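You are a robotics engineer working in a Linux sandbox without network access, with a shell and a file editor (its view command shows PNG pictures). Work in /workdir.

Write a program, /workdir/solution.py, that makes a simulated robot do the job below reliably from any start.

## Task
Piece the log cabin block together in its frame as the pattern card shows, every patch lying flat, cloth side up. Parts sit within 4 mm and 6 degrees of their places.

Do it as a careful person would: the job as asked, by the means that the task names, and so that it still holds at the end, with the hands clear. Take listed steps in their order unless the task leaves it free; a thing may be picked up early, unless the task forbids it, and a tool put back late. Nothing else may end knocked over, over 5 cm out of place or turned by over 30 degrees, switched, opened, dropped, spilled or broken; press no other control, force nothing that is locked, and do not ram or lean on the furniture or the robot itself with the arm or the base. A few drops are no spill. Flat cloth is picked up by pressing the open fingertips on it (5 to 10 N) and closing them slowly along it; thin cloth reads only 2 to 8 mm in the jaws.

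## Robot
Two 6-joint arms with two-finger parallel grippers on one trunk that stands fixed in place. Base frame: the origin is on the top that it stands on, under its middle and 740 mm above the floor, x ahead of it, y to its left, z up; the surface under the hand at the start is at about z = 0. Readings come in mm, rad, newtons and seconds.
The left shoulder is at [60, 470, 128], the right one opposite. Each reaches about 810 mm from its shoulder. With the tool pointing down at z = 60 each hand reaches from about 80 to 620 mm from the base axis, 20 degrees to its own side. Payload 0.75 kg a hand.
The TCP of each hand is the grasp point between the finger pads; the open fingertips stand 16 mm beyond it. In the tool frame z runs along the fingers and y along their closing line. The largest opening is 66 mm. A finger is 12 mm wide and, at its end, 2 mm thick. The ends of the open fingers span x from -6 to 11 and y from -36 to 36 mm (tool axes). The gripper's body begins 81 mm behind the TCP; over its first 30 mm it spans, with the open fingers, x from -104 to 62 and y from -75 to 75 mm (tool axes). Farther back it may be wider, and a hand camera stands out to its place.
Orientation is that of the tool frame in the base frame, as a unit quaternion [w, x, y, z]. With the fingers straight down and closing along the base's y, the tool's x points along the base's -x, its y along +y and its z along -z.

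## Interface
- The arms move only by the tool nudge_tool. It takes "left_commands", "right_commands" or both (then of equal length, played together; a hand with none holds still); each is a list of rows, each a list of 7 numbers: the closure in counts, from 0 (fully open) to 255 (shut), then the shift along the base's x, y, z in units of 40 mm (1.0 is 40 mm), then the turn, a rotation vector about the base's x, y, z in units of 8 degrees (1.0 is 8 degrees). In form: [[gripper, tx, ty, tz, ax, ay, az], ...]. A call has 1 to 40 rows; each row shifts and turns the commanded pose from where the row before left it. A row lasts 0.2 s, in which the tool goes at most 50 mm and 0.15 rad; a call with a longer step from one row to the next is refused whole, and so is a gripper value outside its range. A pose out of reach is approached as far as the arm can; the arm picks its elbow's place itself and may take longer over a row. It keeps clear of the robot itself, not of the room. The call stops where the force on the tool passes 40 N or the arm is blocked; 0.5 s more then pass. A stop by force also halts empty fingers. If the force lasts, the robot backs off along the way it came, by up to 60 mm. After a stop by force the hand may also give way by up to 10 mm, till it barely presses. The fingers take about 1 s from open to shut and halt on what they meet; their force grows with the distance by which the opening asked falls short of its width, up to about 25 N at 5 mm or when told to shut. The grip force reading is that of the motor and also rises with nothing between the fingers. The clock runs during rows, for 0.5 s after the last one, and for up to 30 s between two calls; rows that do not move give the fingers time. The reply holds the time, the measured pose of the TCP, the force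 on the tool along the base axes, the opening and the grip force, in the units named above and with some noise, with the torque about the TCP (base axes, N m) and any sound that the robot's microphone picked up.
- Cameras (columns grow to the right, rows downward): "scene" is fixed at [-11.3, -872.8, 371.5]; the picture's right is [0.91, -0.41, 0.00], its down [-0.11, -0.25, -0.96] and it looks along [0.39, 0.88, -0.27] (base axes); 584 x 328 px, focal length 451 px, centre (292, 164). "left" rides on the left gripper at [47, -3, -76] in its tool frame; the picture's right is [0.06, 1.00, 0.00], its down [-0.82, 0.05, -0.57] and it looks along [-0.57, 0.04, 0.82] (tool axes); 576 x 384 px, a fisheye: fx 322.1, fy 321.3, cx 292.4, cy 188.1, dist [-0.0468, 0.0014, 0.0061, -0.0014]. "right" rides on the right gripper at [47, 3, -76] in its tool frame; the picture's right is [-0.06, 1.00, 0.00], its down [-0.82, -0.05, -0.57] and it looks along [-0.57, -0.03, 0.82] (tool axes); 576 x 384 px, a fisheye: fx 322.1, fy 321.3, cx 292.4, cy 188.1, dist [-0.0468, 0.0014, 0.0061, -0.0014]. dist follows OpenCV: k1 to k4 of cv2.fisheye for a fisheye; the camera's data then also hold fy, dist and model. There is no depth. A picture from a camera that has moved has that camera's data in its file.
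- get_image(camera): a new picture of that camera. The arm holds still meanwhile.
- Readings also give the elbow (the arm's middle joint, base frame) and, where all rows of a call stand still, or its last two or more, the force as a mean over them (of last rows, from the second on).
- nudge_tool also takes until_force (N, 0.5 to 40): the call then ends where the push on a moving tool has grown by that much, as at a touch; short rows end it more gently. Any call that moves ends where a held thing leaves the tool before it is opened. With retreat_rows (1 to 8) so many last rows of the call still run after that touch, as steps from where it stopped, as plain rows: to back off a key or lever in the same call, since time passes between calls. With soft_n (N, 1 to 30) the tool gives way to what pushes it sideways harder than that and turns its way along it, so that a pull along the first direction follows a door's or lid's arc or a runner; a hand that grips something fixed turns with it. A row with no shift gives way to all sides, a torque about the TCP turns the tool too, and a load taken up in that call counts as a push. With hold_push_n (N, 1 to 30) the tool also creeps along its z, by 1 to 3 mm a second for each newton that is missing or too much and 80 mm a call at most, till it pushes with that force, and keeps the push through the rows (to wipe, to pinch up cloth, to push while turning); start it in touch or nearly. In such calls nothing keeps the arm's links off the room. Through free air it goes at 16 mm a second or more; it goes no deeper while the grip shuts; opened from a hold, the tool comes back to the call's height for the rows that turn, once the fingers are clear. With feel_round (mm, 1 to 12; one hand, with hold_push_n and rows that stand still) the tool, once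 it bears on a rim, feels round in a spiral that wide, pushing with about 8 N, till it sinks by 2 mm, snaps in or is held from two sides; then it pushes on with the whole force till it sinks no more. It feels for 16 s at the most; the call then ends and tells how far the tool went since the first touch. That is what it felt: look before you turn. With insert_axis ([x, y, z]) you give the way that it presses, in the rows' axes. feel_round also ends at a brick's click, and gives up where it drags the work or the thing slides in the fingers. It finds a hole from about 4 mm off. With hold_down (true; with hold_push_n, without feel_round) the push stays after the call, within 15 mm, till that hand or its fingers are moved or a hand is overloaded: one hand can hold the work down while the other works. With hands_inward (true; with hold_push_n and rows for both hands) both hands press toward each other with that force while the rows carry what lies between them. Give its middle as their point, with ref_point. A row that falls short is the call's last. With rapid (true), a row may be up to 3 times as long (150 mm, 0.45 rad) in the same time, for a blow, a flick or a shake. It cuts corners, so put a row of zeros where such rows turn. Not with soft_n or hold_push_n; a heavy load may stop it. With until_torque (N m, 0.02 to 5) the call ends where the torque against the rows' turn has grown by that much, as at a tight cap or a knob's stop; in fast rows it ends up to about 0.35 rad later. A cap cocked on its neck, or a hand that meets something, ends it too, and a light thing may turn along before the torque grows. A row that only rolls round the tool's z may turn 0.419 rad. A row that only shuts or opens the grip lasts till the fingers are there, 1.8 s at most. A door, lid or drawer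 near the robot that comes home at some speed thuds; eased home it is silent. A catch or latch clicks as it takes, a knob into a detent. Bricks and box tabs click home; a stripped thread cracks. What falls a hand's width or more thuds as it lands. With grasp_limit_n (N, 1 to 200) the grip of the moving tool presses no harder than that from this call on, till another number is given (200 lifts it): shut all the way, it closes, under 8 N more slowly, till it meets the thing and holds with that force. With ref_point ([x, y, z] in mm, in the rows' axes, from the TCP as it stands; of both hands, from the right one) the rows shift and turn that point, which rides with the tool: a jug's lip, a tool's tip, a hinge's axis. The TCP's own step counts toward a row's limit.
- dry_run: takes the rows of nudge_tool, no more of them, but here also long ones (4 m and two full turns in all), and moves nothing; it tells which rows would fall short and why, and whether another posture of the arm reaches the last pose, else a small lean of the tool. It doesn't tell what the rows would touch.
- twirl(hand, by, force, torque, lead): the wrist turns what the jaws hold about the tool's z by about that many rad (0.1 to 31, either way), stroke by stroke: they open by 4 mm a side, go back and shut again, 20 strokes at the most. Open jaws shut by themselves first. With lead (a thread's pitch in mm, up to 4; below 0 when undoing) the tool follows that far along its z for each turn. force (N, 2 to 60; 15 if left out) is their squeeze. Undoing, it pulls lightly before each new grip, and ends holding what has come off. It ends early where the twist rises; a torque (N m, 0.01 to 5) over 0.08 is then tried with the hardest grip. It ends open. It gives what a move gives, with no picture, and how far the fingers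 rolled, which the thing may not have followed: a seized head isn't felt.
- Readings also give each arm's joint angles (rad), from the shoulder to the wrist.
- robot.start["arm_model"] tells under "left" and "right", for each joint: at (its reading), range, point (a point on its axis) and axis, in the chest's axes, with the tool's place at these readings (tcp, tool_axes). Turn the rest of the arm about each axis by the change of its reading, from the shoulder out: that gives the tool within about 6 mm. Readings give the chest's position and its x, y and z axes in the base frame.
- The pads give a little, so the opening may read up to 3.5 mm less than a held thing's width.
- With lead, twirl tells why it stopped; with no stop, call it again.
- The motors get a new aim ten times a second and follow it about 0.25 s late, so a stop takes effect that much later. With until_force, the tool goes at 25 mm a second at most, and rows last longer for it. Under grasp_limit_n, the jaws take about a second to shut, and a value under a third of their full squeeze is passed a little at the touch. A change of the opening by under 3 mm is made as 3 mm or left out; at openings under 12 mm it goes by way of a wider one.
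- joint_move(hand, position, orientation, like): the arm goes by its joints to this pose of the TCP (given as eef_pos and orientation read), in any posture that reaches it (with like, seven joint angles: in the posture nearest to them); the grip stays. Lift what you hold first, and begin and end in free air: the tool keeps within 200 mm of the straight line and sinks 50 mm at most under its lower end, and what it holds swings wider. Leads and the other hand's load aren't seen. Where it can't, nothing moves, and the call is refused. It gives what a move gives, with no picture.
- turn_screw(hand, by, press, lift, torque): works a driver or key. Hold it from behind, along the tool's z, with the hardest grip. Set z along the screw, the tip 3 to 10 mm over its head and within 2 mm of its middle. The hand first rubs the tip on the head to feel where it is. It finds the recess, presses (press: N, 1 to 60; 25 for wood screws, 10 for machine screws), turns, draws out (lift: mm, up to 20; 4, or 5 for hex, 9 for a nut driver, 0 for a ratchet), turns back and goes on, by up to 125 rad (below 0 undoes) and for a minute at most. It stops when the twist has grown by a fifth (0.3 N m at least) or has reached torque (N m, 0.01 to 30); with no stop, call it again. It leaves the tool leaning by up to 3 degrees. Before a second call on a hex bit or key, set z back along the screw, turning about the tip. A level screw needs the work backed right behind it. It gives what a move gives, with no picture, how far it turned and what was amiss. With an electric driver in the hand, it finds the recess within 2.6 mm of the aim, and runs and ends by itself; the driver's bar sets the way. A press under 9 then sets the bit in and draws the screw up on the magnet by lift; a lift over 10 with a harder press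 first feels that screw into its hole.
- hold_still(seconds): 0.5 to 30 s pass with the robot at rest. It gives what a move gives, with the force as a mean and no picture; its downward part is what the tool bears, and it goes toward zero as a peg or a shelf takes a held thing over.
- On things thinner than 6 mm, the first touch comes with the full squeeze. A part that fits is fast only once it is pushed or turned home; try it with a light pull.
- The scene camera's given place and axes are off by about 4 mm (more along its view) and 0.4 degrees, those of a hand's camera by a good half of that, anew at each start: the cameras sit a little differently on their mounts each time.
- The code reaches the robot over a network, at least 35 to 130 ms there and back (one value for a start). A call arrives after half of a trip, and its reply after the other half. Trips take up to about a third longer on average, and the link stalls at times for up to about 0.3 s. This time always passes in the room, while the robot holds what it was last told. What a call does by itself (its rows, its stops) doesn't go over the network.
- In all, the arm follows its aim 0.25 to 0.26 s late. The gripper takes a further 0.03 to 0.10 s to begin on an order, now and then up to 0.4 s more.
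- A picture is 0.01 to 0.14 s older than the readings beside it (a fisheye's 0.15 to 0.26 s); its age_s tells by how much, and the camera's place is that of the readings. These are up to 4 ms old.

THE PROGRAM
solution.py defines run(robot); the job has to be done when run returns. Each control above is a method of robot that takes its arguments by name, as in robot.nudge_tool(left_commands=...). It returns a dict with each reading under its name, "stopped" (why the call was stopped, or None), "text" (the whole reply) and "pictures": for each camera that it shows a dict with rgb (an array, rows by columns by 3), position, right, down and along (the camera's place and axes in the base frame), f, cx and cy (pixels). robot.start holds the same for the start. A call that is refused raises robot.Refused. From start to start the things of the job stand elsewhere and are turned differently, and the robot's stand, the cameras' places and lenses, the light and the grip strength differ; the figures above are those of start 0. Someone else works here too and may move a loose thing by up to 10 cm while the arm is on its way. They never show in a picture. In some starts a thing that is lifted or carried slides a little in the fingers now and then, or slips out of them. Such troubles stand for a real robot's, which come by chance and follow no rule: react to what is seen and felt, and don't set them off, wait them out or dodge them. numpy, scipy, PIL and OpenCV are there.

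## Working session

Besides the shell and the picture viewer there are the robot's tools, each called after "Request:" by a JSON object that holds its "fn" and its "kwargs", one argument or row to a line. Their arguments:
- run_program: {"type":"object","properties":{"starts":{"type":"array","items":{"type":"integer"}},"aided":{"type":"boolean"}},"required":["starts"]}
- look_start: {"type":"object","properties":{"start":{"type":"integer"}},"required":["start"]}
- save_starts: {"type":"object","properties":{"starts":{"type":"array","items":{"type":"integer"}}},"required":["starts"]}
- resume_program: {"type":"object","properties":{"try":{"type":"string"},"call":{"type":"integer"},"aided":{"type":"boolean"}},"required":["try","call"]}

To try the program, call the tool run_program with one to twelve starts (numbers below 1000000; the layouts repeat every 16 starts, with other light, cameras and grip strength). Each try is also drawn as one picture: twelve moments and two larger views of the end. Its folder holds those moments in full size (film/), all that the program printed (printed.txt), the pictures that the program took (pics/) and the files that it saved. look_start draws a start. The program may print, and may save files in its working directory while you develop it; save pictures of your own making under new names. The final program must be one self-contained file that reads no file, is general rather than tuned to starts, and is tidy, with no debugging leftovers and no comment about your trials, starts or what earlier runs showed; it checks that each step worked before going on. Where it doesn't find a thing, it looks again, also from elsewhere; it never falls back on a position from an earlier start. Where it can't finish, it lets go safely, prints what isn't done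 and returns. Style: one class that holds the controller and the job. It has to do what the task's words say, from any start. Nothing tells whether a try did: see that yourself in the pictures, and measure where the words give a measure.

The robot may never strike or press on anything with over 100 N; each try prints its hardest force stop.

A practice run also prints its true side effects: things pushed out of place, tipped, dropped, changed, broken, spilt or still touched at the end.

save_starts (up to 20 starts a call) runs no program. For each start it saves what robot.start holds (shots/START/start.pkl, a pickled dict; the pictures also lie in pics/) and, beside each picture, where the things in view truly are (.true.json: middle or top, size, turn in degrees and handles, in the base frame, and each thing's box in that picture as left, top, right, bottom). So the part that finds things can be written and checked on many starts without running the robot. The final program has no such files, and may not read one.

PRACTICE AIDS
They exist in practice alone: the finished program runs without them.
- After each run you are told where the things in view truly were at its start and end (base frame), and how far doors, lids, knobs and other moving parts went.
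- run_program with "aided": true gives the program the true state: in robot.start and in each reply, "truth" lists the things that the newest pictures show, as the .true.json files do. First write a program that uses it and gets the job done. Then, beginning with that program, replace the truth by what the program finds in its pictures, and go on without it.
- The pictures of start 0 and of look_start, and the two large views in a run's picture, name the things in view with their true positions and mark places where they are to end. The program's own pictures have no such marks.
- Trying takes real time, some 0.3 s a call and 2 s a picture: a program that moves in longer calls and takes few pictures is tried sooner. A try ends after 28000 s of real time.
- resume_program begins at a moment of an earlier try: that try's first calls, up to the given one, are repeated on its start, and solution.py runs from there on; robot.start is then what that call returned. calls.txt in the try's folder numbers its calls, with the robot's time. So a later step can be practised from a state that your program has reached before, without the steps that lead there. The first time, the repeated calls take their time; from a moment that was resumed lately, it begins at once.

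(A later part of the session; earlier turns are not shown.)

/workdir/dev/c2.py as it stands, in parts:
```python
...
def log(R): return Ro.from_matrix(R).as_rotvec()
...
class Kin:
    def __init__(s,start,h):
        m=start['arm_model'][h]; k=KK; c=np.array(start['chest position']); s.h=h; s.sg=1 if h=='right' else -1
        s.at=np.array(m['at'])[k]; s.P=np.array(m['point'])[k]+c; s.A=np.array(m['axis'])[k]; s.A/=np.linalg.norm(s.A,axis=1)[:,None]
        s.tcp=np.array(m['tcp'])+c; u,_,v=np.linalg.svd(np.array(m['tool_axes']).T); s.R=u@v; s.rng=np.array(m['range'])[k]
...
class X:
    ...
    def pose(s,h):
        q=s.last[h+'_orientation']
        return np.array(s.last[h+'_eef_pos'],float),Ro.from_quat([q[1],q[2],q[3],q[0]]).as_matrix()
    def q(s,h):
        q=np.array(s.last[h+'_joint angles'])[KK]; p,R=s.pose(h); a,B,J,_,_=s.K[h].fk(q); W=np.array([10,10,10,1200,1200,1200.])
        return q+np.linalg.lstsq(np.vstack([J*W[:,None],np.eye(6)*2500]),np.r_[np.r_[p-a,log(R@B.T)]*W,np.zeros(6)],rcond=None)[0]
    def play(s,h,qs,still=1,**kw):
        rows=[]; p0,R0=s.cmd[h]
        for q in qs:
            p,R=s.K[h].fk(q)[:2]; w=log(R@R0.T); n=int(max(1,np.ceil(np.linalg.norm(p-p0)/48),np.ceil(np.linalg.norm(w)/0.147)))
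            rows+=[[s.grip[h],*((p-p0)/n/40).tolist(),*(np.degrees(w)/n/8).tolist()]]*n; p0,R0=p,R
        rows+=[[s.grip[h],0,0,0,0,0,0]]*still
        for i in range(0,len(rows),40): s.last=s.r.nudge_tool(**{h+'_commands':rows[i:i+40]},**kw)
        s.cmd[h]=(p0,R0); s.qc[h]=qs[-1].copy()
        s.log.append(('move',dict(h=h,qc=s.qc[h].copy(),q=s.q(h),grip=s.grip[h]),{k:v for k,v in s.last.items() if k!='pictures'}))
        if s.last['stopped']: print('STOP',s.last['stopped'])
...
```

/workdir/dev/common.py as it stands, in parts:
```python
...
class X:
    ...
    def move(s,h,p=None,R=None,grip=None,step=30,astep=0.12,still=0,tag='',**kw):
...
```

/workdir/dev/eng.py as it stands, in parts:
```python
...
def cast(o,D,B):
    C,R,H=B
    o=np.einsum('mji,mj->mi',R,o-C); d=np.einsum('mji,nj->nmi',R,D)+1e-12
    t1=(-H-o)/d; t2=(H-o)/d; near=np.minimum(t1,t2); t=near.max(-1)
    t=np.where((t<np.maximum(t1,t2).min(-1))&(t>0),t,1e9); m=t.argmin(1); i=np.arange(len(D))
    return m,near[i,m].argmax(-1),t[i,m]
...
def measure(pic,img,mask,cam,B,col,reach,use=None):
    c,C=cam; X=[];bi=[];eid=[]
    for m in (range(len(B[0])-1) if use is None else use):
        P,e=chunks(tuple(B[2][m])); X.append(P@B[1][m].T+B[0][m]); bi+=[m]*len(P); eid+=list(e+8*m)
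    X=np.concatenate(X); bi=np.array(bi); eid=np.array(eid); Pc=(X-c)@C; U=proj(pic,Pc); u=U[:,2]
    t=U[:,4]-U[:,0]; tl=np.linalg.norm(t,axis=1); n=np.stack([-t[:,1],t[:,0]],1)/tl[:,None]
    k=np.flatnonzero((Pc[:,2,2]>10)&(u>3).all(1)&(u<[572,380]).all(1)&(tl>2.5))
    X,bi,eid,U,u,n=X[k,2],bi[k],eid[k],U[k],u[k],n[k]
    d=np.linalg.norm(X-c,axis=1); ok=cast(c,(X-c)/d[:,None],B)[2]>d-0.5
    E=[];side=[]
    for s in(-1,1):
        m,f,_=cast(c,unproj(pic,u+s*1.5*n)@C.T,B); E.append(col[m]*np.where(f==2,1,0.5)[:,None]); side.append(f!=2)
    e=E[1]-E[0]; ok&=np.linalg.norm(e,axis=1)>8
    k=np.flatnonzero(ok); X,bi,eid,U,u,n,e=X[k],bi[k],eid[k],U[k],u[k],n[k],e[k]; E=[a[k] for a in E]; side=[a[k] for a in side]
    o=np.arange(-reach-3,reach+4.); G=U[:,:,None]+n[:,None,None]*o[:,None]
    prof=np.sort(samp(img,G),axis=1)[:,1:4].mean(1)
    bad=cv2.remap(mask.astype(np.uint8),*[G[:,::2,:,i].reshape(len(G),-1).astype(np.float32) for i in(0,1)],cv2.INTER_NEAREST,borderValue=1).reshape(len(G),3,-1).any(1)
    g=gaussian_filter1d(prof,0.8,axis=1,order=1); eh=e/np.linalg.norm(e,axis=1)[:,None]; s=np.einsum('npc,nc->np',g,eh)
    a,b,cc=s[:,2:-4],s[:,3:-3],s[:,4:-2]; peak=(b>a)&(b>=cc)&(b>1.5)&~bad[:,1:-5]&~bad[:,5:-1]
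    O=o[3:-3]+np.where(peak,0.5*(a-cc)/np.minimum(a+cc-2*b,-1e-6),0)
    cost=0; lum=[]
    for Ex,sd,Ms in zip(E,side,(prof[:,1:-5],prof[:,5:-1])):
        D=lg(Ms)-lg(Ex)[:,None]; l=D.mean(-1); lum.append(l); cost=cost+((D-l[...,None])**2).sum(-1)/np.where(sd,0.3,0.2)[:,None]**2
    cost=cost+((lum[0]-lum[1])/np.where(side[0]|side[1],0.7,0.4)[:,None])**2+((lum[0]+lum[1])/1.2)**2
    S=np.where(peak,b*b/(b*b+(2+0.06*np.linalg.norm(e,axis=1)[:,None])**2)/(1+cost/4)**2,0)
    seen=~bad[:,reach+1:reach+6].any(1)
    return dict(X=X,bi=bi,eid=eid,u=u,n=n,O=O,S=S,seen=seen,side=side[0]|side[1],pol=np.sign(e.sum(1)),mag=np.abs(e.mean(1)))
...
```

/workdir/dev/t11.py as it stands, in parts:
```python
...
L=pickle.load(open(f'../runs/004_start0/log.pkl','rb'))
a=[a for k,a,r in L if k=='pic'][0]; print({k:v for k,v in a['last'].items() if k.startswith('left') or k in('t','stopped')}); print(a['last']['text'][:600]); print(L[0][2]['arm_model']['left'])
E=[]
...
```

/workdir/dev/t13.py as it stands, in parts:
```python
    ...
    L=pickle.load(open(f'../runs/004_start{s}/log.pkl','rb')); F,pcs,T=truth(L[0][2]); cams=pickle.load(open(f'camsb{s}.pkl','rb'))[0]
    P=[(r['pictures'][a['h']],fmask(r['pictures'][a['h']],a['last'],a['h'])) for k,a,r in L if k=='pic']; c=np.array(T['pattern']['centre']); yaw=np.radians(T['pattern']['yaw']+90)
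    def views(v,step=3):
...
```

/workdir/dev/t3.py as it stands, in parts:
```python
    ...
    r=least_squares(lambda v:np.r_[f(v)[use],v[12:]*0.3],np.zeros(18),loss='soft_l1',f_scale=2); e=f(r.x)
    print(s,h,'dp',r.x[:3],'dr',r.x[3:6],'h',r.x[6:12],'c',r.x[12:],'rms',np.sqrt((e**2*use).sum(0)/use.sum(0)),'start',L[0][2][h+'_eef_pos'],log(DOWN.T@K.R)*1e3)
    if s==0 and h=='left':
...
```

View /workdir/pics/a.png

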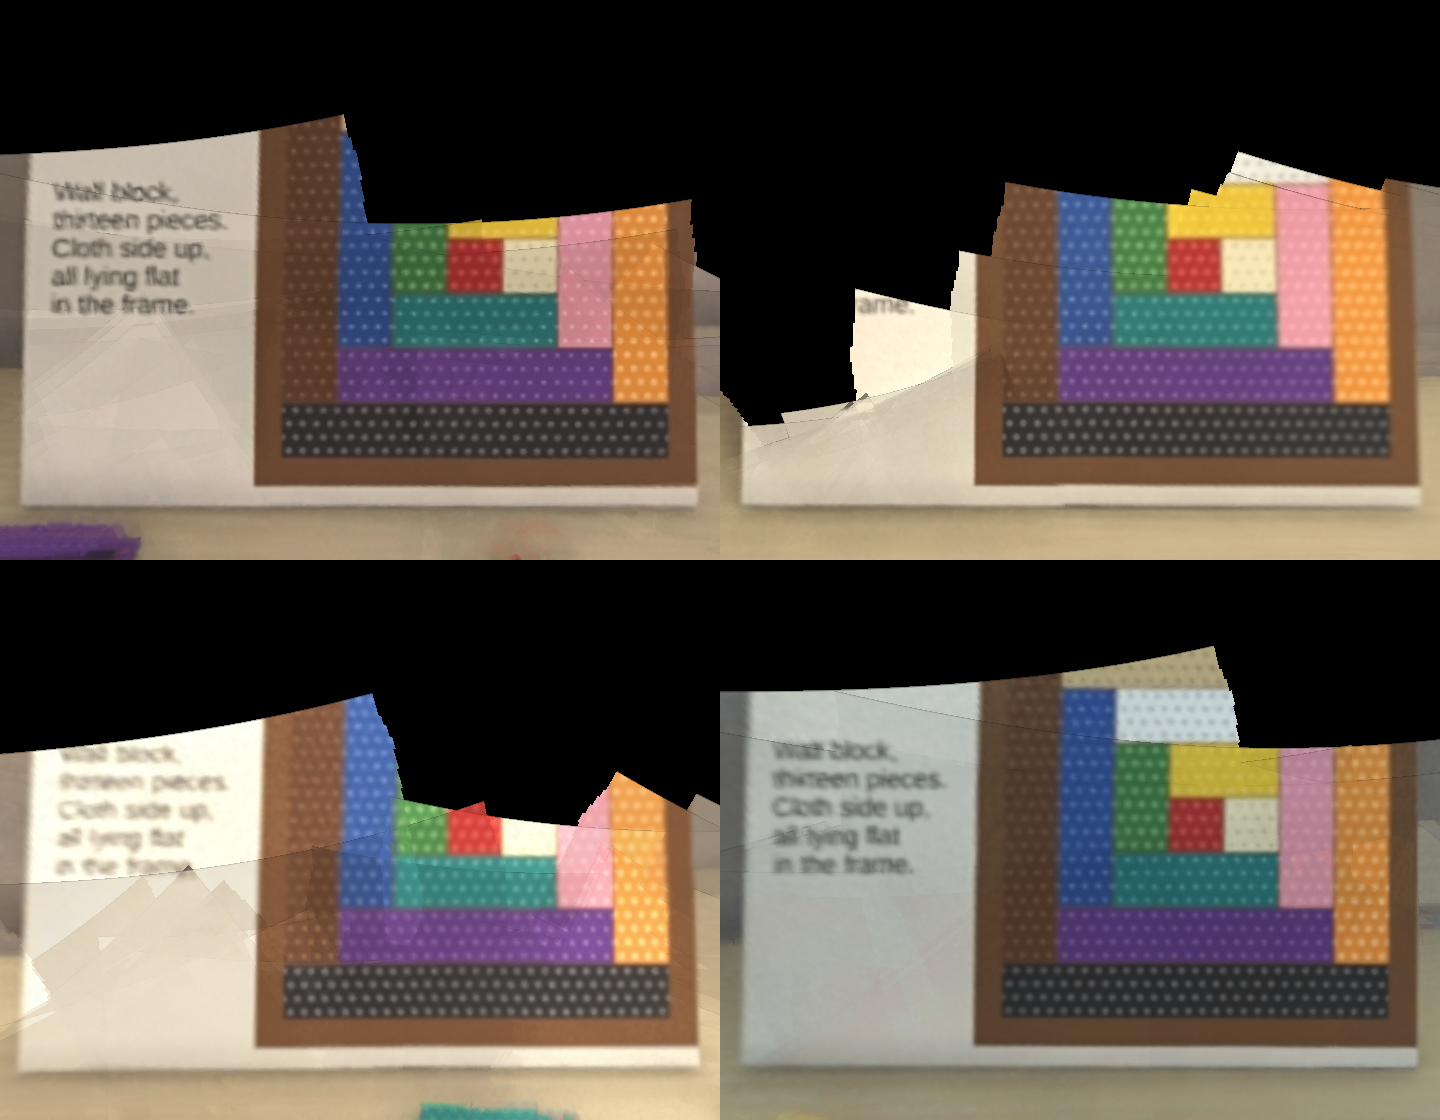

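```bash
mkdir -p /workdir/src && cd /workdir/src && cat > a_head.py <<'EOF'
"""Piece a log cabin block together in its frame, as the pattern card shows.

Every picture of a hand camera is matched against a box model of the frame and
the patches. One Kalman filter learns from it where these lie and how each arm's
readings are off. The patches are laid from the outer round inward, each
measured in the hand, let into its slot and checked there.
Lengths are in mm, angles in rad, and a pose is a pair (position, axes).
"""
import itertools
import time
from functools import lru_cache
from types import SimpleNamespace

import cv2
import numpy as np
from scipy.ndimage import gaussian_filter1d
from scipy.spatial.transform import Rotation

# The block: each patch's length in cells and its colour relative to the table's.
PITCH, WIDTH, THICK = 28.0, 27.0, 18.0
CLOTHS = {
    "red": (1, (0.93, 0.34, 0.40)), "cream": (1, (1.19, 1.26, 1.30)),
    "yellow": (2, (1.16, 1.06, 0.46)), "green": (2, (0.49, 0.86, 0.63)),
    "teal": (3, (0.30, 0.73, 0.87)), "pink": (3, (1.15, 0.85, 1.11)),
    "white": (4, (1.23, 1.35, 1.60)), "blue": (4, (0.35, 0.53, 1.06)),
    "purple": (5, (0.53, 0.39, 0.92)), "orange": (5, (1.19, 0.88, 0.50)),
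    "beige": (6, (1.04, 0.98, 0.90)), "brown": (6, (0.53, 0.41, 0.37)),
    "black": (7, (0.32, 0.34, 0.42)),
}
TABLE_COLOUR, PAPER_COLOUR = (1.0, 1.0, 1.0), (1.15, 1.2, 1.35)
RIM_COLOUR, FLOOR_COLOUR = (0.56, 0.46, 0.42), (0.96, 0.91, 0.80)
SIDE_SHADE = 0.5
BEVEL = np.array([0.3, 0.3, 1.3])       # by this much a box looks smaller than it is
INNER, OUTER, FLOOR = 99.5, 117.0, 7.0  # the frame's half widths and its floor's height

# The card: half its size, its slope, and the middle and cell size of its drawing.
CARD_HALF, CARD_SLOPE = np.array([151.0, 210.0, 1.0]), np.radians(62)
DRAWING_AT, DRAWING_CELL = np.array([4.0, -72.0]), 34.4

# The hand, in tool axes. Finger outlines are given from the pad's face outward.
FULL_OPENING = 65.9
TIP = np.array([4.0, 0.0, 15.7])
TIP_EDGES = np.array([[(12.8, 7.1, -1.4), (9.0, 0.85, 15.65)], [(9.0, 0, 15.65), (-1.1, 0, 15.65)],
                      [(-1.1, 0, 15.65), (-4.5, 0, -4.35)]])
FINGER = np.array([(9, 0, 16), (22, 25, -35), (29, 21, -48), (28, 27, -52), (20, 32, -56),
                   (0, 70, -60), (-40, 70, -70), (-40, 0, -70), (-14, 0, -50), (-1.1, 0, 16)])
HAND_HULL = np.array([*itertools.product((-104, 62), (-75, 0, 75), (-81, -160)),
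                      *itertools.product((-6, 11), (-36, 36), (16,)),
                      *itertools.product((70,), (-25, 25), (-60,))], float)
DOWN = np.diag([-1.0, 1.0, -1.0])
GAZE = np.array([-0.47, 0.0, 0.883])    # the camera's free line of sight between the fingertips

# An arm: its joints among the readings, their give (rad per N m) and their friction (rad).
JOINTS = [0, 1, 3, 4, 5, 6]
GIVE = np.array([0, 2.2, 3.3, 20, 20, 0]) * 1e-3
FRICTION = np.array([2.8, 0.5, 0.5, 2.2, 3.5, 2.4]) * 1e-3
FRICTION_PER_LOAD = np.array([0, 1.8, 1.8, 0, 0, 0]) * 1e-3
STOP_SCATTER = np.array([1.5, 2.5, 4, 2.5, 4, 3]) * 1e-3

# What the filter learns about an arm, and how far each figure may be off at first.
OFFSETS, MOUNT, BASE, LINKS, LOCAL = (slice(0, 6), slice(6, 12), slice(12, 18), slice(18, 20),
                                      slice(20, 26))
ARM_DOUBT = np.array([0.02, 0.02, 0.02, 0.04, 0.04, 0.05, 2, 2, 2.5, 0.005, 0.005, 0.005,
                      5, 4, 2, 0.007, 0.007, 0.002, 2, 2, 0.6, 0.6, 0.5, 0.002, 0.002, 0.002])
AS_READ = np.zeros(len(ARM_DOUBT))

GRIP_DEPTH = 8.0                        # how far the fingertips reach down a patch's sides
CARRY_HEIGHT = 55.0                     # nothing travels lower than this


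class Trouble(Exception):
    """A step did not work; the job may still go on in another way."""


def turn(vector):
    return cv2.Rodrigues(np.asarray(vector, float))[0]


def turn_of(axes):
    return Rotation.from_matrix(axes).as_rotvec()


def about_y(angle):
    c, s = np.cos(angle), np.sin(angle)
    return np.array([[c, 0, s], [0, 1, 0], [-s, 0, c]])


def about_z(angle):
    c, s = np.cos(angle), np.sin(angle)
    return np.array([[c, -s, 0], [s, c, 0], [0, 0, 1]])


def yaw_of(axes):
    return np.arctan2(axes[1, 0], axes[0, 0])


def wrap(angle, period):
    return (angle + period / 2) % period - period / 2


def compose(a, b):
    return a[0] + a[1] @ b[0], a[1] @ b[1]


def invert(pose):
    return -pose[1].T @ pose[0], pose[1].T


def carry(pose, points):
    return pose[0] + points @ pose[1].T


def shifted(pose, twist):
    return pose[0] + twist[:3], turn(twist[3:]) @ pose[1]


def raised(pose, height):
    return pose[0] + [0, 0, height], pose[1]


def twist_to(a, b):
    return np.r_[b[0] - a[0], turn_of(b[1] @ a[1].T)]


def twists(pose_of, values):
    """How a pose shifts and turns with each of the values it depends on."""
    base = pose_of(values)
    return np.array([twist_to(base, pose_of(values + 1e-5 * e)) for e in np.eye(len(values))]).T * 1e5


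def corners(half):
    return np.array(list(itertools.product((-1, 1), repeat=3))) * half


def tool_axes(yaw, lean):
    """Fingers down and closing across the yaw; a positive lean points them along it."""
    return about_z(yaw) @ about_y(-lean) @ DOWN


def camera_of(picture):
    u, _, v = np.linalg.svd(np.array([picture["right"], picture["down"], picture["along"]]).T)
    return np.array(picture["position"], float), u @ v


def lens_stretch(lens, angle):
    return 1 + sum(k * angle ** (2 * i + 2) for i, k in enumerate(lens["dist"]))


def project(lens, camera, points):
    """The pixels at which a fisheye camera sees the points."""
    seen = (points - camera[0]) @ camera[1]
    radius = np.hypot(seen[..., 0], seen[..., 1]) + 1e-9
    angle = np.minimum(np.arctan2(radius, seen[..., 2]), 1.4)
    scale = angle * lens_stretch(lens, angle) / radius
    return seen[..., :2] * scale[..., None] * [lens["f"], lens["fy"]] + [lens["cx"], lens["cy"]]


def rays(lens, camera, pixels):
    flat = (pixels - [lens["cx"], lens["cy"]]) / [lens["f"], lens["fy"]]
    radius = angle = np.linalg.norm(flat, axis=-1, keepdims=True) + 1e-9
    for _ in range(5):
        angle = radius / lens_stretch(lens, angle)
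    return np.concatenate([flat / radius * np.sin(angle), np.cos(angle)], -1) @ camera[1].T


def cast(origin, directions, boxes):
    """For each ray the first box that it meets, whether on its top, and how far off."""
    axes, halves = np.array([b.pose[1] for b in boxes]), np.array([b.half for b in boxes])
    start = np.array([(origin - b.pose[0]) @ b.pose[1] for b in boxes])
    step = np.einsum("mji,nj->nmi", axes, directions) + 1e-12
    a, b = (-halves - start) / step, (halves - start) / step
    entries = np.minimum(a, b)
    entry = entries.max(-1)
    entry = np.where((entry > 0) & (entry < np.maximum(a, b).min(-1)), entry, 1e6)
    each, first = np.arange(len(directions)), entry.argmin(1)
    return first, entries[each, first].argmax(-1) == 2, entry[each, first]


def sample(image, pixels, **options):
    """The image's values at pixels given in an array of any shape."""
    at = pixels.reshape(len(pixels), -1, 2).astype(np.float32)
    values = cv2.remap(image, at[..., 0], at[..., 1], cv2.INTER_LINEAR, **options)
    return values.reshape(pixels.shape[:-1] + image.shape[2:])


def log_colour(colour):
    return np.log(colour + 10.0)


def colour_error(seen, due):
    """How two colours differ: in brightness, and (squared) in hue."""
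    error = log_colour(seen) - log_colour(due)
    brightness = error.mean(-1)
    return brightness, ((error - brightness[..., None]) ** 2).sum(-1)


@lru_cache(None)
def edge_stretches(half):
    """A box's eight level edges in stretches of five points, and the edge of each."""
    stretches, edges = [], []
    for edge, (axis, side, level) in enumerate(itertools.product((0, 1), (-1, 1), (-1, 1))):
        count = round(half[axis] / 4.5)
        points = np.zeros((count, 5, 3))
        points[..., axis] = np.linspace(1.5 - half[axis], half[axis] - 1.5, count * 5).reshape(-1, 5)
        points[..., 1 - axis], points[..., 2] = side * half[1 - axis], level * half[2]
        stretches.append(points)
        edges += [edge] * count
    return np.concatenate(stretches), np.array(edges)


def normals_of(pixels):
    along = pixels[:, -1] - pixels[:, 0]
    return along[:, ::-1] * [-1, 1] / (np.linalg.norm(along, axis=1, keepdims=True) + 1e-9)


def colour_steps(image, hidden, pixels, due, shaded, reach):
    """Across each stretch: the offsets of colour steps and how much each is like the one due."""
    offsets = np.arange(-reach - 3.0, reach + 4)
    grid = pixels[:, :, None] + normals_of(pixels)[:, None, None] * offsets[:, None]
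    profile = np.sort(sample(image, grid, borderMode=cv2.BORDER_REPLICATE), 1)[:, 1:4].mean(1)
    covered = sample(hidden, grid[:, ::2], borderValue=1).any(1)
    step = due[1] - due[0]
    size = np.linalg.norm(step, axis=1, keepdims=True)
    slope = np.einsum("npc,nc->np", gaussian_filter1d(profile, 0.8, 1, order=1), step / size)
    before, here, after = slope[:, 2:-4], slope[:, 3:-3], slope[:, 4:-2]
    peak = (here > before) & (here >= after) & (here > 1.5) & ~covered[:, 1:-5] & ~covered[:, 5:-1]
    fraction = 0.5 * (before - after) / np.minimum(before + after - 2 * here, -1e-6)
    light0, hue0 = colour_error(profile[:, 1:-5], due[0][:, None])
    light1, hue1 = colour_error(profile[:, 5:-1], due[1][:, None])
    shaded = shaded[..., None]
    misfit = ((np.array([hue0, hue1]) / np.where(shaded, 0.3, 0.2) ** 2).sum(0)
              + ((light0 - light1) / np.where(shaded.any(0), 0.7, 0.4)) ** 2
              + ((light0 + light1) / 1.2) ** 2)
    likeness = peak * here ** 2 / (here ** 2 + (2 + 0.06 * size) ** 2) / (1 + misfit / 4) ** 2
    return offsets[3:-3] + peak * fraction, likeness, ~covered[:, reach + 1:reach + 6].any(1)


def nearest_steps(offsets, likeness, spread):
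    """The offset of the likely step near each stretch, and the trust in it."""
    weights = likeness * np.exp(-0.5 * (offsets / spread[:, None]) ** 2)
    total = weights.sum(1)
    return (weights * offsets).sum(1) / (total + 1e-12), total / (total + 0.08)


def limb_points(arm, joints, errors):
    """The elbow, the wrist and the tool's pose at these joint readings."""
    q = (joints + errors[OFFSETS]) * arm.signs
    shoulder, base = shifted((arm.shoulder, np.eye(3)), errors[BASE])
    upper, fore = arm.links + errors[LINKS]
    waist = base @ about_z(q[0])
    forearm = waist @ about_y(q[1] + q[2])
    elbow = shoulder + upper * waist @ about_y(q[1] + arm.crook)[:, 2]
    wrist = elbow + fore * forearm[:, 2]
    axes = forearm @ about_z(q[3]) @ about_y(q[4]) @ about_z(q[5])
    return elbow, wrist, shifted((wrist + arm.hand * axes[:, 2], axes), errors[LOCAL])


def tool_pose(arm, joints, errors):
    return limb_points(arm, joints, errors)[2]


def camera_pose(arm, joints, errors):
    return compose(tool_pose(arm, joints, errors), shifted(arm.mount, errors[MOUNT]))


def joints_for(arm, pose):
    """The joint readings at which the tool truly has this pose; None if out of reach."""
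    base = shifted((arm.shoulder, np.eye(3)), arm.errors[BASE])
    position, axes = compose(invert(base), shifted(pose, -arm.errors[LOCAL]))
    upper, fore = arm.links + arm.errors[LINKS]
    wrist = position - arm.hand * axes[:, 2]
    span = np.linalg.norm(wrist)
    if not 130 < span < upper + fore - 8:
        return None
    waist = np.arctan2(wrist[1], wrist[0])
    lift = np.arccos(wrist[2] / span) - np.arccos((upper ** 2 + span ** 2 - fore ** 2) / (2 * upper * span))
    bend = np.arccos((span ** 2 - upper ** 2 - fore ** 2) / (2 * upper * fore))
    hand = (about_z(waist) @ about_y(lift + bend)).T @ axes
    joints = np.array([waist, lift - arm.crook, bend + arm.crook, np.arctan2(hand[1, 2], hand[0, 2]),
                       np.arccos(hand[2, 2]), np.arctan2(hand[2, 1], -hand[2, 0])])
    joints = joints * arm.signs - arm.errors[OFFSETS]
    inside = (joints > arm.limits[:, 0] + 0.07) & (joints < arm.limits[:, 1] - 0.07)
    return joints if inside.all() and joints[4] > 0.3 else None


def gravity_load(arm, joints):
    """The torque of the arm's own weight on each joint, in N m."""
    def energy(q):
        elbow, wrist, tool = limb_points(arm, q, AS_READ)
        return 9.81e-3 * (1.05 * elbow[2] + 0.85 * wrist[2] + 0.45 * tool[0][2])
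    level = energy(joints)
    return np.array([level - energy(joints + 1e-4 * e) for e in np.eye(6)]) * 1e4


EOF
cat > b_arm.py <<'EOF'
class Quilter:
    """The controller and the job."""

    def __init__(self, robot):
        self.robot = robot
        self.arms = [self.new_arm(name, i) for i, name in enumerate(("left", "right"))]
        slots = (slice(i, i + 6) for i in itertools.count(2 * len(ARM_DOUBT), 6))
        self.frame = SimpleNamespace(name="frame", pose=None, holder=None, index=next(slots))
        self.patches = [
            SimpleNamespace(name=name, cells=cells, colour=np.array(colour), pose=None, holder=None,
                            half=np.array([cells * PITCH - 1, WIDTH, THICK]) / 2, index=next(slots),
                            slot=None, hints=[])
            for name, (cells, colour) in CLOTHS.items()]
        self.doubt = np.diag(np.r_[ARM_DOUBT, ARM_DOUBT, np.ones(6 + 6 * len(self.patches))] ** 2)
        self.card = None
        self.read(robot.start)
        for arm in self.arms:
            sagged = arm.joints - GIVE * gravity_load(arm, arm.joints)
            arm.aim, arm.last_look = tool_pose(arm, sagged, AS_READ), arm.joints

    def new_arm(self, name, number):
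        start = self.robot.start
        model = {key: np.array(value, float) for key, value in start["arm_model"][name].items()}
        shoulder, elbow, wrist = model["point"][[1, 3, 5]]
        upper, side = elbow - shoulder, np.sign(model["axis"][0, 2])
        ahead = np.cross(model["axis"][1], [0, 0, 1])
        return SimpleNamespace(
            name=name, signs=np.array([side, 1, 1, side, 1, side]), limits=model["range"][JOINTS],
            shoulder=shoulder + start["chest position"], hand=np.linalg.norm(model["tcp"] - wrist),
            links=np.linalg.norm([upper, wrist - elbow], axis=1),
            crook=np.arctan2(upper @ ahead, upper[2]) - model["at"][1],
            mount=compose(invert(self.read_pose(start, name)), camera_of(start["pictures"][name])),
            index=slice(number * len(ARM_DOUBT), (number + 1) * len(ARM_DOUBT)), errors=AS_READ.copy(),
            friction=np.ones(6), lag_doubt=np.diag([3, 3, 6, 0.01, 0.01, 0.01] + [0.25] * 6) ** 2,
            grip=0, load=None)

    # ------------------------------------------------------------------ moving

    @staticmethod
    def read_pose(reply, name):
        axes = Rotation.from_quat(np.roll(reply[name + "_orientation"], -1)).as_matrix()
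        return np.array(reply[name + "_eef_pos"], float), axes

    @staticmethod
    def refine_joints(arm, pose):
        """Sharpen the coarse joint readings with the tool's pose as it is read."""
        weights = np.array([10, 10, 10, 1200, 1200, 1200.0])
        slopes = twists(lambda q: tool_pose(arm, q, AS_READ), arm.joints) * weights[:, None]
        miss = twist_to(tool_pose(arm, arm.joints, AS_READ), pose) * weights
        arm.joints = arm.joints + np.linalg.solve(slopes.T @ slopes + 2000 ** 2 * np.eye(6), slopes.T @ miss)

    def read(self, reply):
        for arm in self.arms:
            arm.joints = np.array(reply[arm.name + "_joint angles"])[JOINTS]
            arm.opening = reply[arm.name + "_width"]
            self.refine_joints(arm, self.read_pose(reply, arm.name))

    def tool(self, arm):
        return tool_pose(arm, arm.joints, arm.errors)

    def play(self, arm, rows):
        """Run rows of nudge_tool; a stop or a lost patch is raised as Trouble."""
        for first in range(0, len(rows), 40):
            reply = self.robot.nudge_tool(**{arm.name + "_commands": rows[first:first + 40]})
            self.read(reply)
            if reply["stopped"]:
                arm.aim = tool_pose(arm, arm.joints - GIVE * gravity_load(arm, arm.joints), AS_READ)
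                arm.lag_doubt[:6, :6] += np.diag([5, 5, 8, 0.02, 0.02, 0.02]) ** 2
                raise Trouble(f"the {arm.name} arm stopped: {reply['stopped']}")
        if arm.load and arm.opening < THICK - 5:
            raise Trouble(f"the {arm.load.name} patch left the fingers")

    def set_opening(self, arm, opening):
        arm.grip = int(round(255 * max(0, 1 - opening / FULL_OPENING)))
        self.play(arm, [[arm.grip, 0, 0, 0, 0, 0, 0]])

    def follow(self, arm, path, learn=True):
        """Go through joint positions, aiming past each by the joints' sag and friction."""
        rows, start, last, push = [], arm.joints, arm.joints, np.zeros(6)
        for joints in path:
            load = gravity_load(arm, joints)
            push = np.clip(push + (joints - last) / 0.0007, -1, 1)
            drag = push * (FRICTION + FRICTION_PER_LOAD * np.abs(load))
            order = joints - GIVE * load + drag * arm.friction
            aim = tool_pose(arm, order, AS_READ)
            step = twist_to(arm.aim, aim)
            count = 1 + int(max(np.linalg.norm(step[:3]) / 48, np.linalg.norm(step[3:]) / 0.145))
            rows += [[arm.grip, *(step / count / np.repeat([40, np.radians(8)], 3)).tolist()]] * count
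            arm.aim, last = aim, joints
        self.play(arm, rows)
        if learn:
            stuck = (np.abs(push) == 1) & (np.abs(arm.joints - start) < 0.0004)
            self.learn_lag(arm, order, drag, arm.joints - last - 0.002 * push * stuck,
                           min(1.0, np.abs(last - start).max() / 0.5))

    @staticmethod
    def learn_lag(arm, order, drag, miss, far):
        """From where the joints came to rest, correct the commanded pose and their friction."""
        doubt = arm.lag_doubt
        doubt[:6, :6] += np.diag(np.repeat([0.4 + 1.5 * far, 0.001 + 0.003 * far], 3) ** 2)
        slopes = np.c_[np.linalg.inv(twists(lambda q: tool_pose(arm, q, AS_READ), order)), -np.diag(drag)]
        scatter = np.diag((STOP_SCATTER * (1 + far)) ** 2)
        gain = doubt @ slopes.T @ np.linalg.inv(slopes @ doubt @ slopes.T + scatter)
        change = gain @ miss
        arm.aim = shifted(arm.aim, change[:6])
        arm.friction = np.clip(arm.friction + change[6:], 0.4, 2.0)
        arm.lag_doubt = doubt - gain @ slopes @ doubt

    def hull(self, arm):
        """Points round the hand and what it holds, in tool axes."""
        if arm.load is None:
            return HAND_HULL
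        return np.vstack([HAND_HULL, carry(arm.load.pose, corners(arm.load.half))])

    def room(self, arm, pose):
        """How far the hand at this pose keeps from the card, the trunk and the arms' feet."""
        points = carry(pose, self.hull(arm))
        if self.card is None:
            to_card = 470 + 0.5 * points[:, 2] - points[:, 0]
        else:
            x, y, z = carry(invert(self.card), points).T
            to_card = np.max([np.abs(y) - CARD_HALF[1] - 15, x - CARD_HALF[0] - 15, z], axis=0)
        posts = np.array([(0, 0)] + [other.shoulder[:2] for other in self.arms])
        to_posts = np.linalg.norm(points[:, None, :2] - posts, axis=-1) - 55
        return min(to_card.min(), to_posts.min())

    def within_reach(self, arm, pose):
        """Joints for this pose, or for the nearest one toward the arm's easy reach."""
        outward = np.r_[pose[0][:2] - arm.shoulder[:2], 0]
        outward *= np.sign(np.linalg.norm(outward) - 350) / np.linalg.norm(outward)
        for pull in range(0, 150, 4):
            joints = joints_for(arm, (pose[0] - pull * outward, pose[1]))
            if joints is not None:
                return joints
        raise Trouble(f"the {arm.name} arm cannot reach {pose[0].round()}")

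    def glide(self, arm, pose, learn=True):
        """A short, nearly straight move."""
        goal = self.within_reach(arm, pose)
        count = 2 + int(np.linalg.norm(pose[0] - self.tool(arm)[0]) / 12)
        count = max(count, int(np.abs(goal - arm.joints).max() / 0.08))
        self.follow(arm, np.linspace(arm.joints, goal, count + 1)[1:], learn)

    def settle(self, arm, pose, level=0.6, height=1.2, tries=6, learn=True):
        """Glide till the fingertips and what they hold are within these margins of the pose."""
        points = carry(arm.load.pose, corners(arm.load.half)) if arm.load else TIP[None]
        for attempt in range(tries + 1):
            miss = carry(pose, points) - carry(self.tool(arm), points)
            if np.abs(miss[:, :2]).max() < level and abs(miss[:, 2].mean()) < height:
                return True
            if attempt < tries:
                self.glide(arm, pose, learn)
        return False

    def rise(self, arm):
        tool = self.tool(arm)
        low = carry(tool, self.hull(arm))[:, 2].min()
        if low < CARRY_HEIGHT - 10:
            self.glide(arm, raised(tool, CARRY_HEIGHT - low))

    def travel(self, arm, goal):
        """Swing to the goal's joints, high over the patches and clear of the card."""
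        self.rise(arm)
        hull, ends = self.hull(arm), [self.tool(arm), tool_pose(arm, goal, arm.errors)]
        lows = [carry(end, hull)[:, 2].min() for end in ends]
        distance, angle = np.linalg.norm(twist_to(*ends).reshape(2, 3), axis=1)
        angle = max(angle, np.abs(goal - arm.joints).max())
        count = 3 + int(max(distance / (22 if arm.load else 30), angle / 0.1))
        speeds = np.minimum(np.minimum(np.arange(1, count + 1), np.arange(count, 0, -1)), 3)
        needed = min(15, *(self.room(arm, end) - 2 for end in ends))
        for pull in range(0, 300, 40):
            path = []
            for t in np.cumsum(speeds)[:-1] / speeds.sum():
                position, axes = tool_pose(arm, arm.joints + t * (goal - arm.joints), arm.errors)
                low = carry((position, axes), hull)[:, 2].min()
                position[2] += max(0, np.interp(t, (0, 1), lows) - low)
                outward = position[:2] - arm.shoulder[:2]
                position[:2] -= pull * np.sin(np.pi * t) * outward / np.linalg.norm(outward)
                path.append(self.within_reach(arm, (position, axes)))
            if all(self.room(arm, tool_pose(arm, joints, arm.errors)) > needed for joints in path):
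                return self.follow(arm, path + [goal])
        raise Trouble(f"the {arm.name} arm finds no free way")

    def park(self, arm):
        """Fold the arm back on its own side, high over the table."""
        position = arm.shoulder + [240, 0, 130]
        if np.linalg.norm(self.tool(arm)[0] - position) > 40:
            self.travel(arm, self.within_reach(arm, (position, tool_axes(0, 0))))

    def take_turn(self, arm):
        for other in self.arms:
            if other is not arm:
                self.park(other)

EOF
cat > c_see.py <<'EOF'
    # ------------------------------------------------------------------ seeing

    def boxes(self, change=None):
        """The scene as coloured boxes, under a trial change of the filter's state."""
        def box(pose, half, colour, body=None, origin=None):
            return SimpleNamespace(pose=pose, half=np.array(half), colour=colour, body=body, origin=origin)

        if change is None:
            change = np.zeros(len(self.doubt))
        scene = [box((np.array([0, 0, -5.0]), np.eye(3)), (3000, 3000, 5), TABLE_COLOUR)]
        if self.card is not None:
            scene.append(box(self.card, CARD_HALF, PAPER_COLOUR))
        if self.frame.pose is not None:
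            frame = shifted(self.frame.pose, change[self.frame.index])
            for quarter in range(4):
                axes = about_z(quarter * np.pi / 2)
                rim = compose(frame, (axes @ [(INNER + OUTER) / 2, 0, THICK / 2], axes))
                half = ((OUTER - INNER) / 2, OUTER, THICK / 2 - BEVEL[2])
                scene.append(box(rim, half, RIM_COLOUR, self.frame, frame[0]))
            scene.append(box(frame, (INNER, INNER, FLOOR), FLOOR_COLOUR, self.frame, frame[0]))
        for patch in self.patches:
            if patch.pose is not None:
                pose, arm = shifted(patch.pose, change[patch.index]), patch.holder
                if arm:
                    pose = compose(tool_pose(arm, arm.joints, arm.errors + change[arm.index]), pose)
                scene.append(box(pose, patch.half - BEVEL, patch.colour, patch, pose[0]))
        return scene

    def put(self, body, pose, doubt):
        """Give a body a fresh pose, with the spread of each of its six figures."""
        body.pose = pose
        self.doubt[body.index] = self.doubt[:, body.index] = 0
        self.loosen(body.index, doubt)

    def loosen(self, index, doubt):
        self.doubt[index, index] += np.diag(np.square(doubt))

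    def snap(self, arm):
        """A new picture from the arm's camera, with the fingers masked and the exposure."""
        time.sleep(0.2)
        picture = self.robot.get_image(camera=arm.name)["pictures"][arm.name]
        self.refine_joints(arm, compose(camera_of(picture), invert(arm.mount)))
        kept = np.exp(-np.abs(arm.joints - arm.last_look).sum() / 0.8 - 0.02)
        local = slice(arm.index.start + LOCAL.start, arm.index.stop)
        arm.errors[LOCAL] *= kept
        self.doubt[local] *= kept
        self.doubt[:, local] *= kept
        self.loosen(local, ARM_DOUBT[LOCAL] * np.sqrt(1 - kept ** 2))
        arm.last_look = arm.joints
        view = SimpleNamespace(arm=arm, lens=picture, joints=arm.joints, hidden=self.finger_mask(arm, picture),
                               image=cv2.GaussianBlur(picture["rgb"].astype(np.float32), (0, 0), 0.6))
        boxes, pixels, first, on_top = self.faces(view)
        level = on_top & np.array([abs(box.pose[1][2, 2]) > 0.8 for box in boxes])[first]
        ratios = sample(view.image, pixels) / np.array([box.colour for box in boxes])[first]
        view.table = np.median(ratios[level] if level.any() else ratios, axis=0)
        return view

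    @staticmethod
    def finger_mask(arm, lens):
        rows, columns = np.indices(lens["rgb"].shape[:2])
        mask = (np.hypot(columns - lens["cx"], rows - lens["cy"]) > 335).astype(np.uint8)
        outline = np.linspace(FINGER, np.roll(FINGER, -1, 0), 8, axis=1).reshape(-1, 3)
        for side in (-1, 1):
            points = (outline + [0, arm.opening / 2, 0]) * [1, side, 1]
            pixels = project(lens, shifted(arm.mount, arm.errors[MOUNT]), points)
            cv2.fillPoly(mask, [pixels.round().astype(np.int32)], 1)
        return cv2.dilate(mask, np.ones((11, 11), np.uint8))

    @staticmethod
    def camera(view):
        return camera_pose(view.arm, view.joints, view.arm.errors)

    def faces(self, view):
        """For a grid of free pixels, the box that each should show and whether its top."""
        pixels = np.argwhere(view.hidden[::6, ::6] == 0)[:, ::-1] * 6.0
        boxes, camera = self.boxes(), self.camera(view)
        first, on_top, distance = cast(camera[0], rays(view.lens, camera, pixels), boxes)
        near = distance < 1.8 * np.quantile(distance, 0.3)
        return boxes, pixels[near], first[near], on_top[near]

    def find_fingertips(self, view):
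        """Learn from the open fingertips' outline how the camera sits on the hand."""
        arm, spans = view.arm, np.linspace(0.15, 0.85, 20)
        edges = TIP_EDGES[:, :1] + spans[:, None] * (TIP_EDGES[:, 1:] - TIP_EDGES[:, :1])
        edges = edges.reshape(-1, 5, 3) + [0, arm.opening / 2, 0]
        points = np.concatenate([edges, edges[:, ::-1] * [1, -1, 1]])
        due = np.array([np.tile(share * view.table, (len(points), 1)) for share in (0.2, 1)])
        mount, prior = np.zeros(6), np.diag(ARM_DOUBT[MOUNT] ** -2.0)
        for spread in (8, 5, 3, 2, 1.5, 1):
            camera = shifted(arm.mount, mount)
            pixels = project(view.lens, camera, points)
            offsets, likeness, _ = colour_steps(view.image, 0 * view.hidden, pixels, due,
                                                np.ones(due.shape[:2], bool), 20)
            miss, trust = nearest_steps(offsets, likeness, np.full(len(points), spread))
            slopes = -self.edge_slopes(view, camera, points[:, 2], normals_of(pixels), camera[0])
            weighted = slopes.T * trust / spread ** 2
            sureness = weighted @ slopes + prior
            mount += np.linalg.solve(sureness, weighted @ miss - prior @ mount)
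        if trust.mean() < 0.6:
            return False
        index = slice(arm.index.start + MOUNT.start, arm.index.start + MOUNT.stop)
        arm.errors[MOUNT], self.doubt[index, index] = mount, np.linalg.inv(sureness)
        return True

    @staticmethod
    def edge_slopes(view, camera, points, normals, origins):
        """How edge points move across their edges in the picture as their body shifts and turns."""
        steps = (project(view.lens, camera, points[:, None] + 0.01 * np.eye(3))
                 - project(view.lens, camera, points)[:, None])
        slopes = np.einsum("nic,nc->ni", steps, normals) / 0.01
        return np.c_[slopes, np.cross(points - origins, slopes)]

    def outline(self, view, camera, boxes):
        """The edge stretches in plain sight, with the colours due on their two sides."""
        drawn = [(i, *edge_stretches(tuple(box.half))) for i, box in enumerate(boxes) if box.body]
        owner = np.concatenate([np.full(len(edges), i) for i, _, edges in drawn])
        edge = np.concatenate([edges for _, _, edges in drawn])
        local = np.concatenate([stretches[:, 2] for _, stretches, _ in drawn])
        points = np.concatenate([carry(boxes[i].pose, stretches) for i, stretches, _ in drawn])
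        pixels = project(view.lens, camera, points)
        distance = np.linalg.norm(points[:, 2] - camera[0], axis=1)
        clear = cast(camera[0], (points[:, 2] - camera[0]) / distance[:, None], boxes)[2] > distance - 0.5
        colours, due, shaded = np.array([box.colour for box in boxes]) * view.table, [], []
        for side in (-1.5, 1.5):
            beside = rays(view.lens, camera, pixels[:, 2] + side * normals_of(pixels))
            first, on_top, _ = cast(camera[0], beside, boxes)
            due.append(np.minimum(colours[first] * np.where(on_top, 1, SIDE_SHADE)[:, None], 255))
            shaded.append(~on_top)
        contrast = np.linalg.norm(due[1] - due[0], axis=1)
        inside = ((pixels[:, 2] > 3) & (pixels[:, 2] < np.subtract(view.hidden.shape[::-1], 4))).all(1)
        keep = clear & inside & (contrast > 8) & (np.linalg.norm(pixels[:, 4] - pixels[:, 0], axis=1) > 3)
        return SimpleNamespace(owner=owner[keep], edge=edge[keep], local=local[keep], pixels=pixels[keep],
                               due=np.array(due)[:, keep], shaded=np.array(shaded)[:, keep],
                               contrast=contrast[keep], normals=normals_of(pixels[keep]))

    def predict(self, view, outline, change, arm_twists):
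        """How far the stretches have moved under a change of state, and their slopes to it."""
        arm, boxes = view.arm, self.boxes(change)
        camera = camera_pose(arm, view.joints, arm.errors + change[arm.index])
        owners = [boxes[i] for i in outline.owner]
        points = np.array([carry(box.pose, local) for box, local in zip(owners, outline.local)])
        moved = ((project(view.lens, camera, points) - outline.pixels[:, 2]) * outline.normals).sum(1)
        own = self.edge_slopes(view, camera, points, outline.normals, np.array([box.origin for box in owners]))
        slopes = np.zeros((len(points), len(change)))
        slopes[:, arm.index] = -np.c_[own[:, :3], np.cross(points - camera[0], own[:, :3])] @ arm_twists
        for i in np.unique(outline.owner):
            body, rows = boxes[i].body, outline.owner == i
            if body.holder:
                slopes[rows, arm.index] = 0
                own[rows] = own[rows] @ np.kron(np.eye(2), self.tool(body.holder)[1])
            slopes[rows, body.index] = own[rows]
        return moved, slopes, np.linalg.norm(own[:, :3], axis=1)

    def match(self, view):
        """Fit the scene's edges to a picture, from coarse to fine; nothing is kept yet."""
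        arm, change, unit = view.arm, np.zeros(len(self.doubt)), np.eye(len(self.doubt))
        arm_twists = twists(lambda errors: camera_pose(arm, view.joints, errors), arm.errors)
        for stage in itertools.count():
            boxes, camera = self.boxes(change), camera_pose(arm, view.joints, arm.errors + change[arm.index])
            outline = self.outline(view, camera, boxes)
            if len(outline.owner) < 3:
                return SimpleNamespace(change=0 * change, doubt=self.doubt, support={})
            _, slopes, scale = self.predict(view, outline, change, arm_twists)
            unsure = np.minimum(np.sqrt(((slopes @ self.doubt) * slopes).sum(1)), 24) * 0.55 ** stage
            offsets, likeness, seen = colour_steps(view.image, view.hidden, outline.pixels, outline.due,
                                                   outline.shaded, int(2.5 * unsure.max()) + 5)
            bias = 0.25 ** 2 + (scale * np.where(outline.edge % 2, 0.25, 0.7)) ** 2
            edge = 8 * outline.owner + outline.edge
            for share in (1, 0.8, 0.65):
                moved, slopes, _ = self.predict(view, outline, change, arm_twists)
                spread = np.sqrt(0.8 + 2 * bias + (share * unsure) ** 2)
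                miss, trust = nearest_steps(offsets - moved[:, None], likeness, spread)
                fellows = np.bincount(edge, trust)[edge]
                weighted = slopes.T * trust / (0.15 + bias * fellows / 2 + (share * unsure) ** 2)
                doubt = np.linalg.solve(unit + self.doubt @ weighted @ slopes, self.doubt)
                change = doubt @ (weighted @ (miss + slopes @ change))
            if stage and unsure.max() < 0.8:
                return SimpleNamespace(change=change, doubt=(doubt + doubt.T) / 2, outline=outline, trust=trust,
                                       seen=seen, miss=miss, moved=moved,
                                       support=self.support(boxes, outline, trust, seen))

    @staticmethod
    def support(boxes, outline, trust, seen):
        """For each body in sight, the share of its long edges and of its ends that was found."""
        names = np.array([boxes[i].body.name for i in outline.owner])
        weights = seen * np.minimum(outline.contrast / 50, 1)
        support = {}
        for name in set(names[seen]):
            parts = [weights * (names == name) * ((outline.edge >= 4) == ends) for ends in (False, True)]
            support[name] = [part @ trust / part.sum() if part.sum() > 1.2 else np.nan for part in parts]
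        return support

    def keep(self, view, fit):
        view.arm.errors = view.arm.errors + fit.change[view.arm.index]
        for other in self.arms:
            if other is not view.arm:
                other.errors = other.errors + fit.change[other.index]
        for body in [self.frame, *self.patches]:
            if body.pose is not None:
                body.pose = shifted(body.pose, fit.change[body.index])
        self.doubt = fit.doubt
        view.support = fit.support

    def look(self, arm):
        view = self.snap(arm)
        self.keep(view, self.match(view))
        return view

    def face(self, arm, point, distance, heading=None, slant=0.0):
        """Bring the camera to look at a point, as near as may be to a heading and a slant from plumb."""
        self.take_turn(arm)
        choices = []
        for yaw, lean, share in itertools.product(np.radians(range(0, 360, 15)),
                                                  np.radians(range(-30, 50, 10)), (1, 0.8)):
            axes = tool_axes(yaw, lean)
            pose = (point - axes @ (share * distance * GAZE + arm.mount[0]), axes)
            joints = joints_for(arm, pose)
            if (joints is not None and self.room(arm, pose) > 30
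                    and carry(pose, self.hull(arm))[:, 2].min() > CARRY_HEIGHT):
                cost = (3 * abs(np.arccos(-(axes @ GAZE)[2]) - slant) + 2 * (1 - share)
                        + 0.2 * np.abs(joints - arm.joints).max()
                        + (0 if heading is None else abs(wrap(yaw - heading, 2 * np.pi))))
                choices.append((cost, joints))
        if not choices:
            raise Trouble(f"the {arm.name} camera cannot face {np.round(point)}")
        self.travel(arm, min(choices, key=lambda choice: choice[0])[1])

EOF
```

```text
(no output)
```

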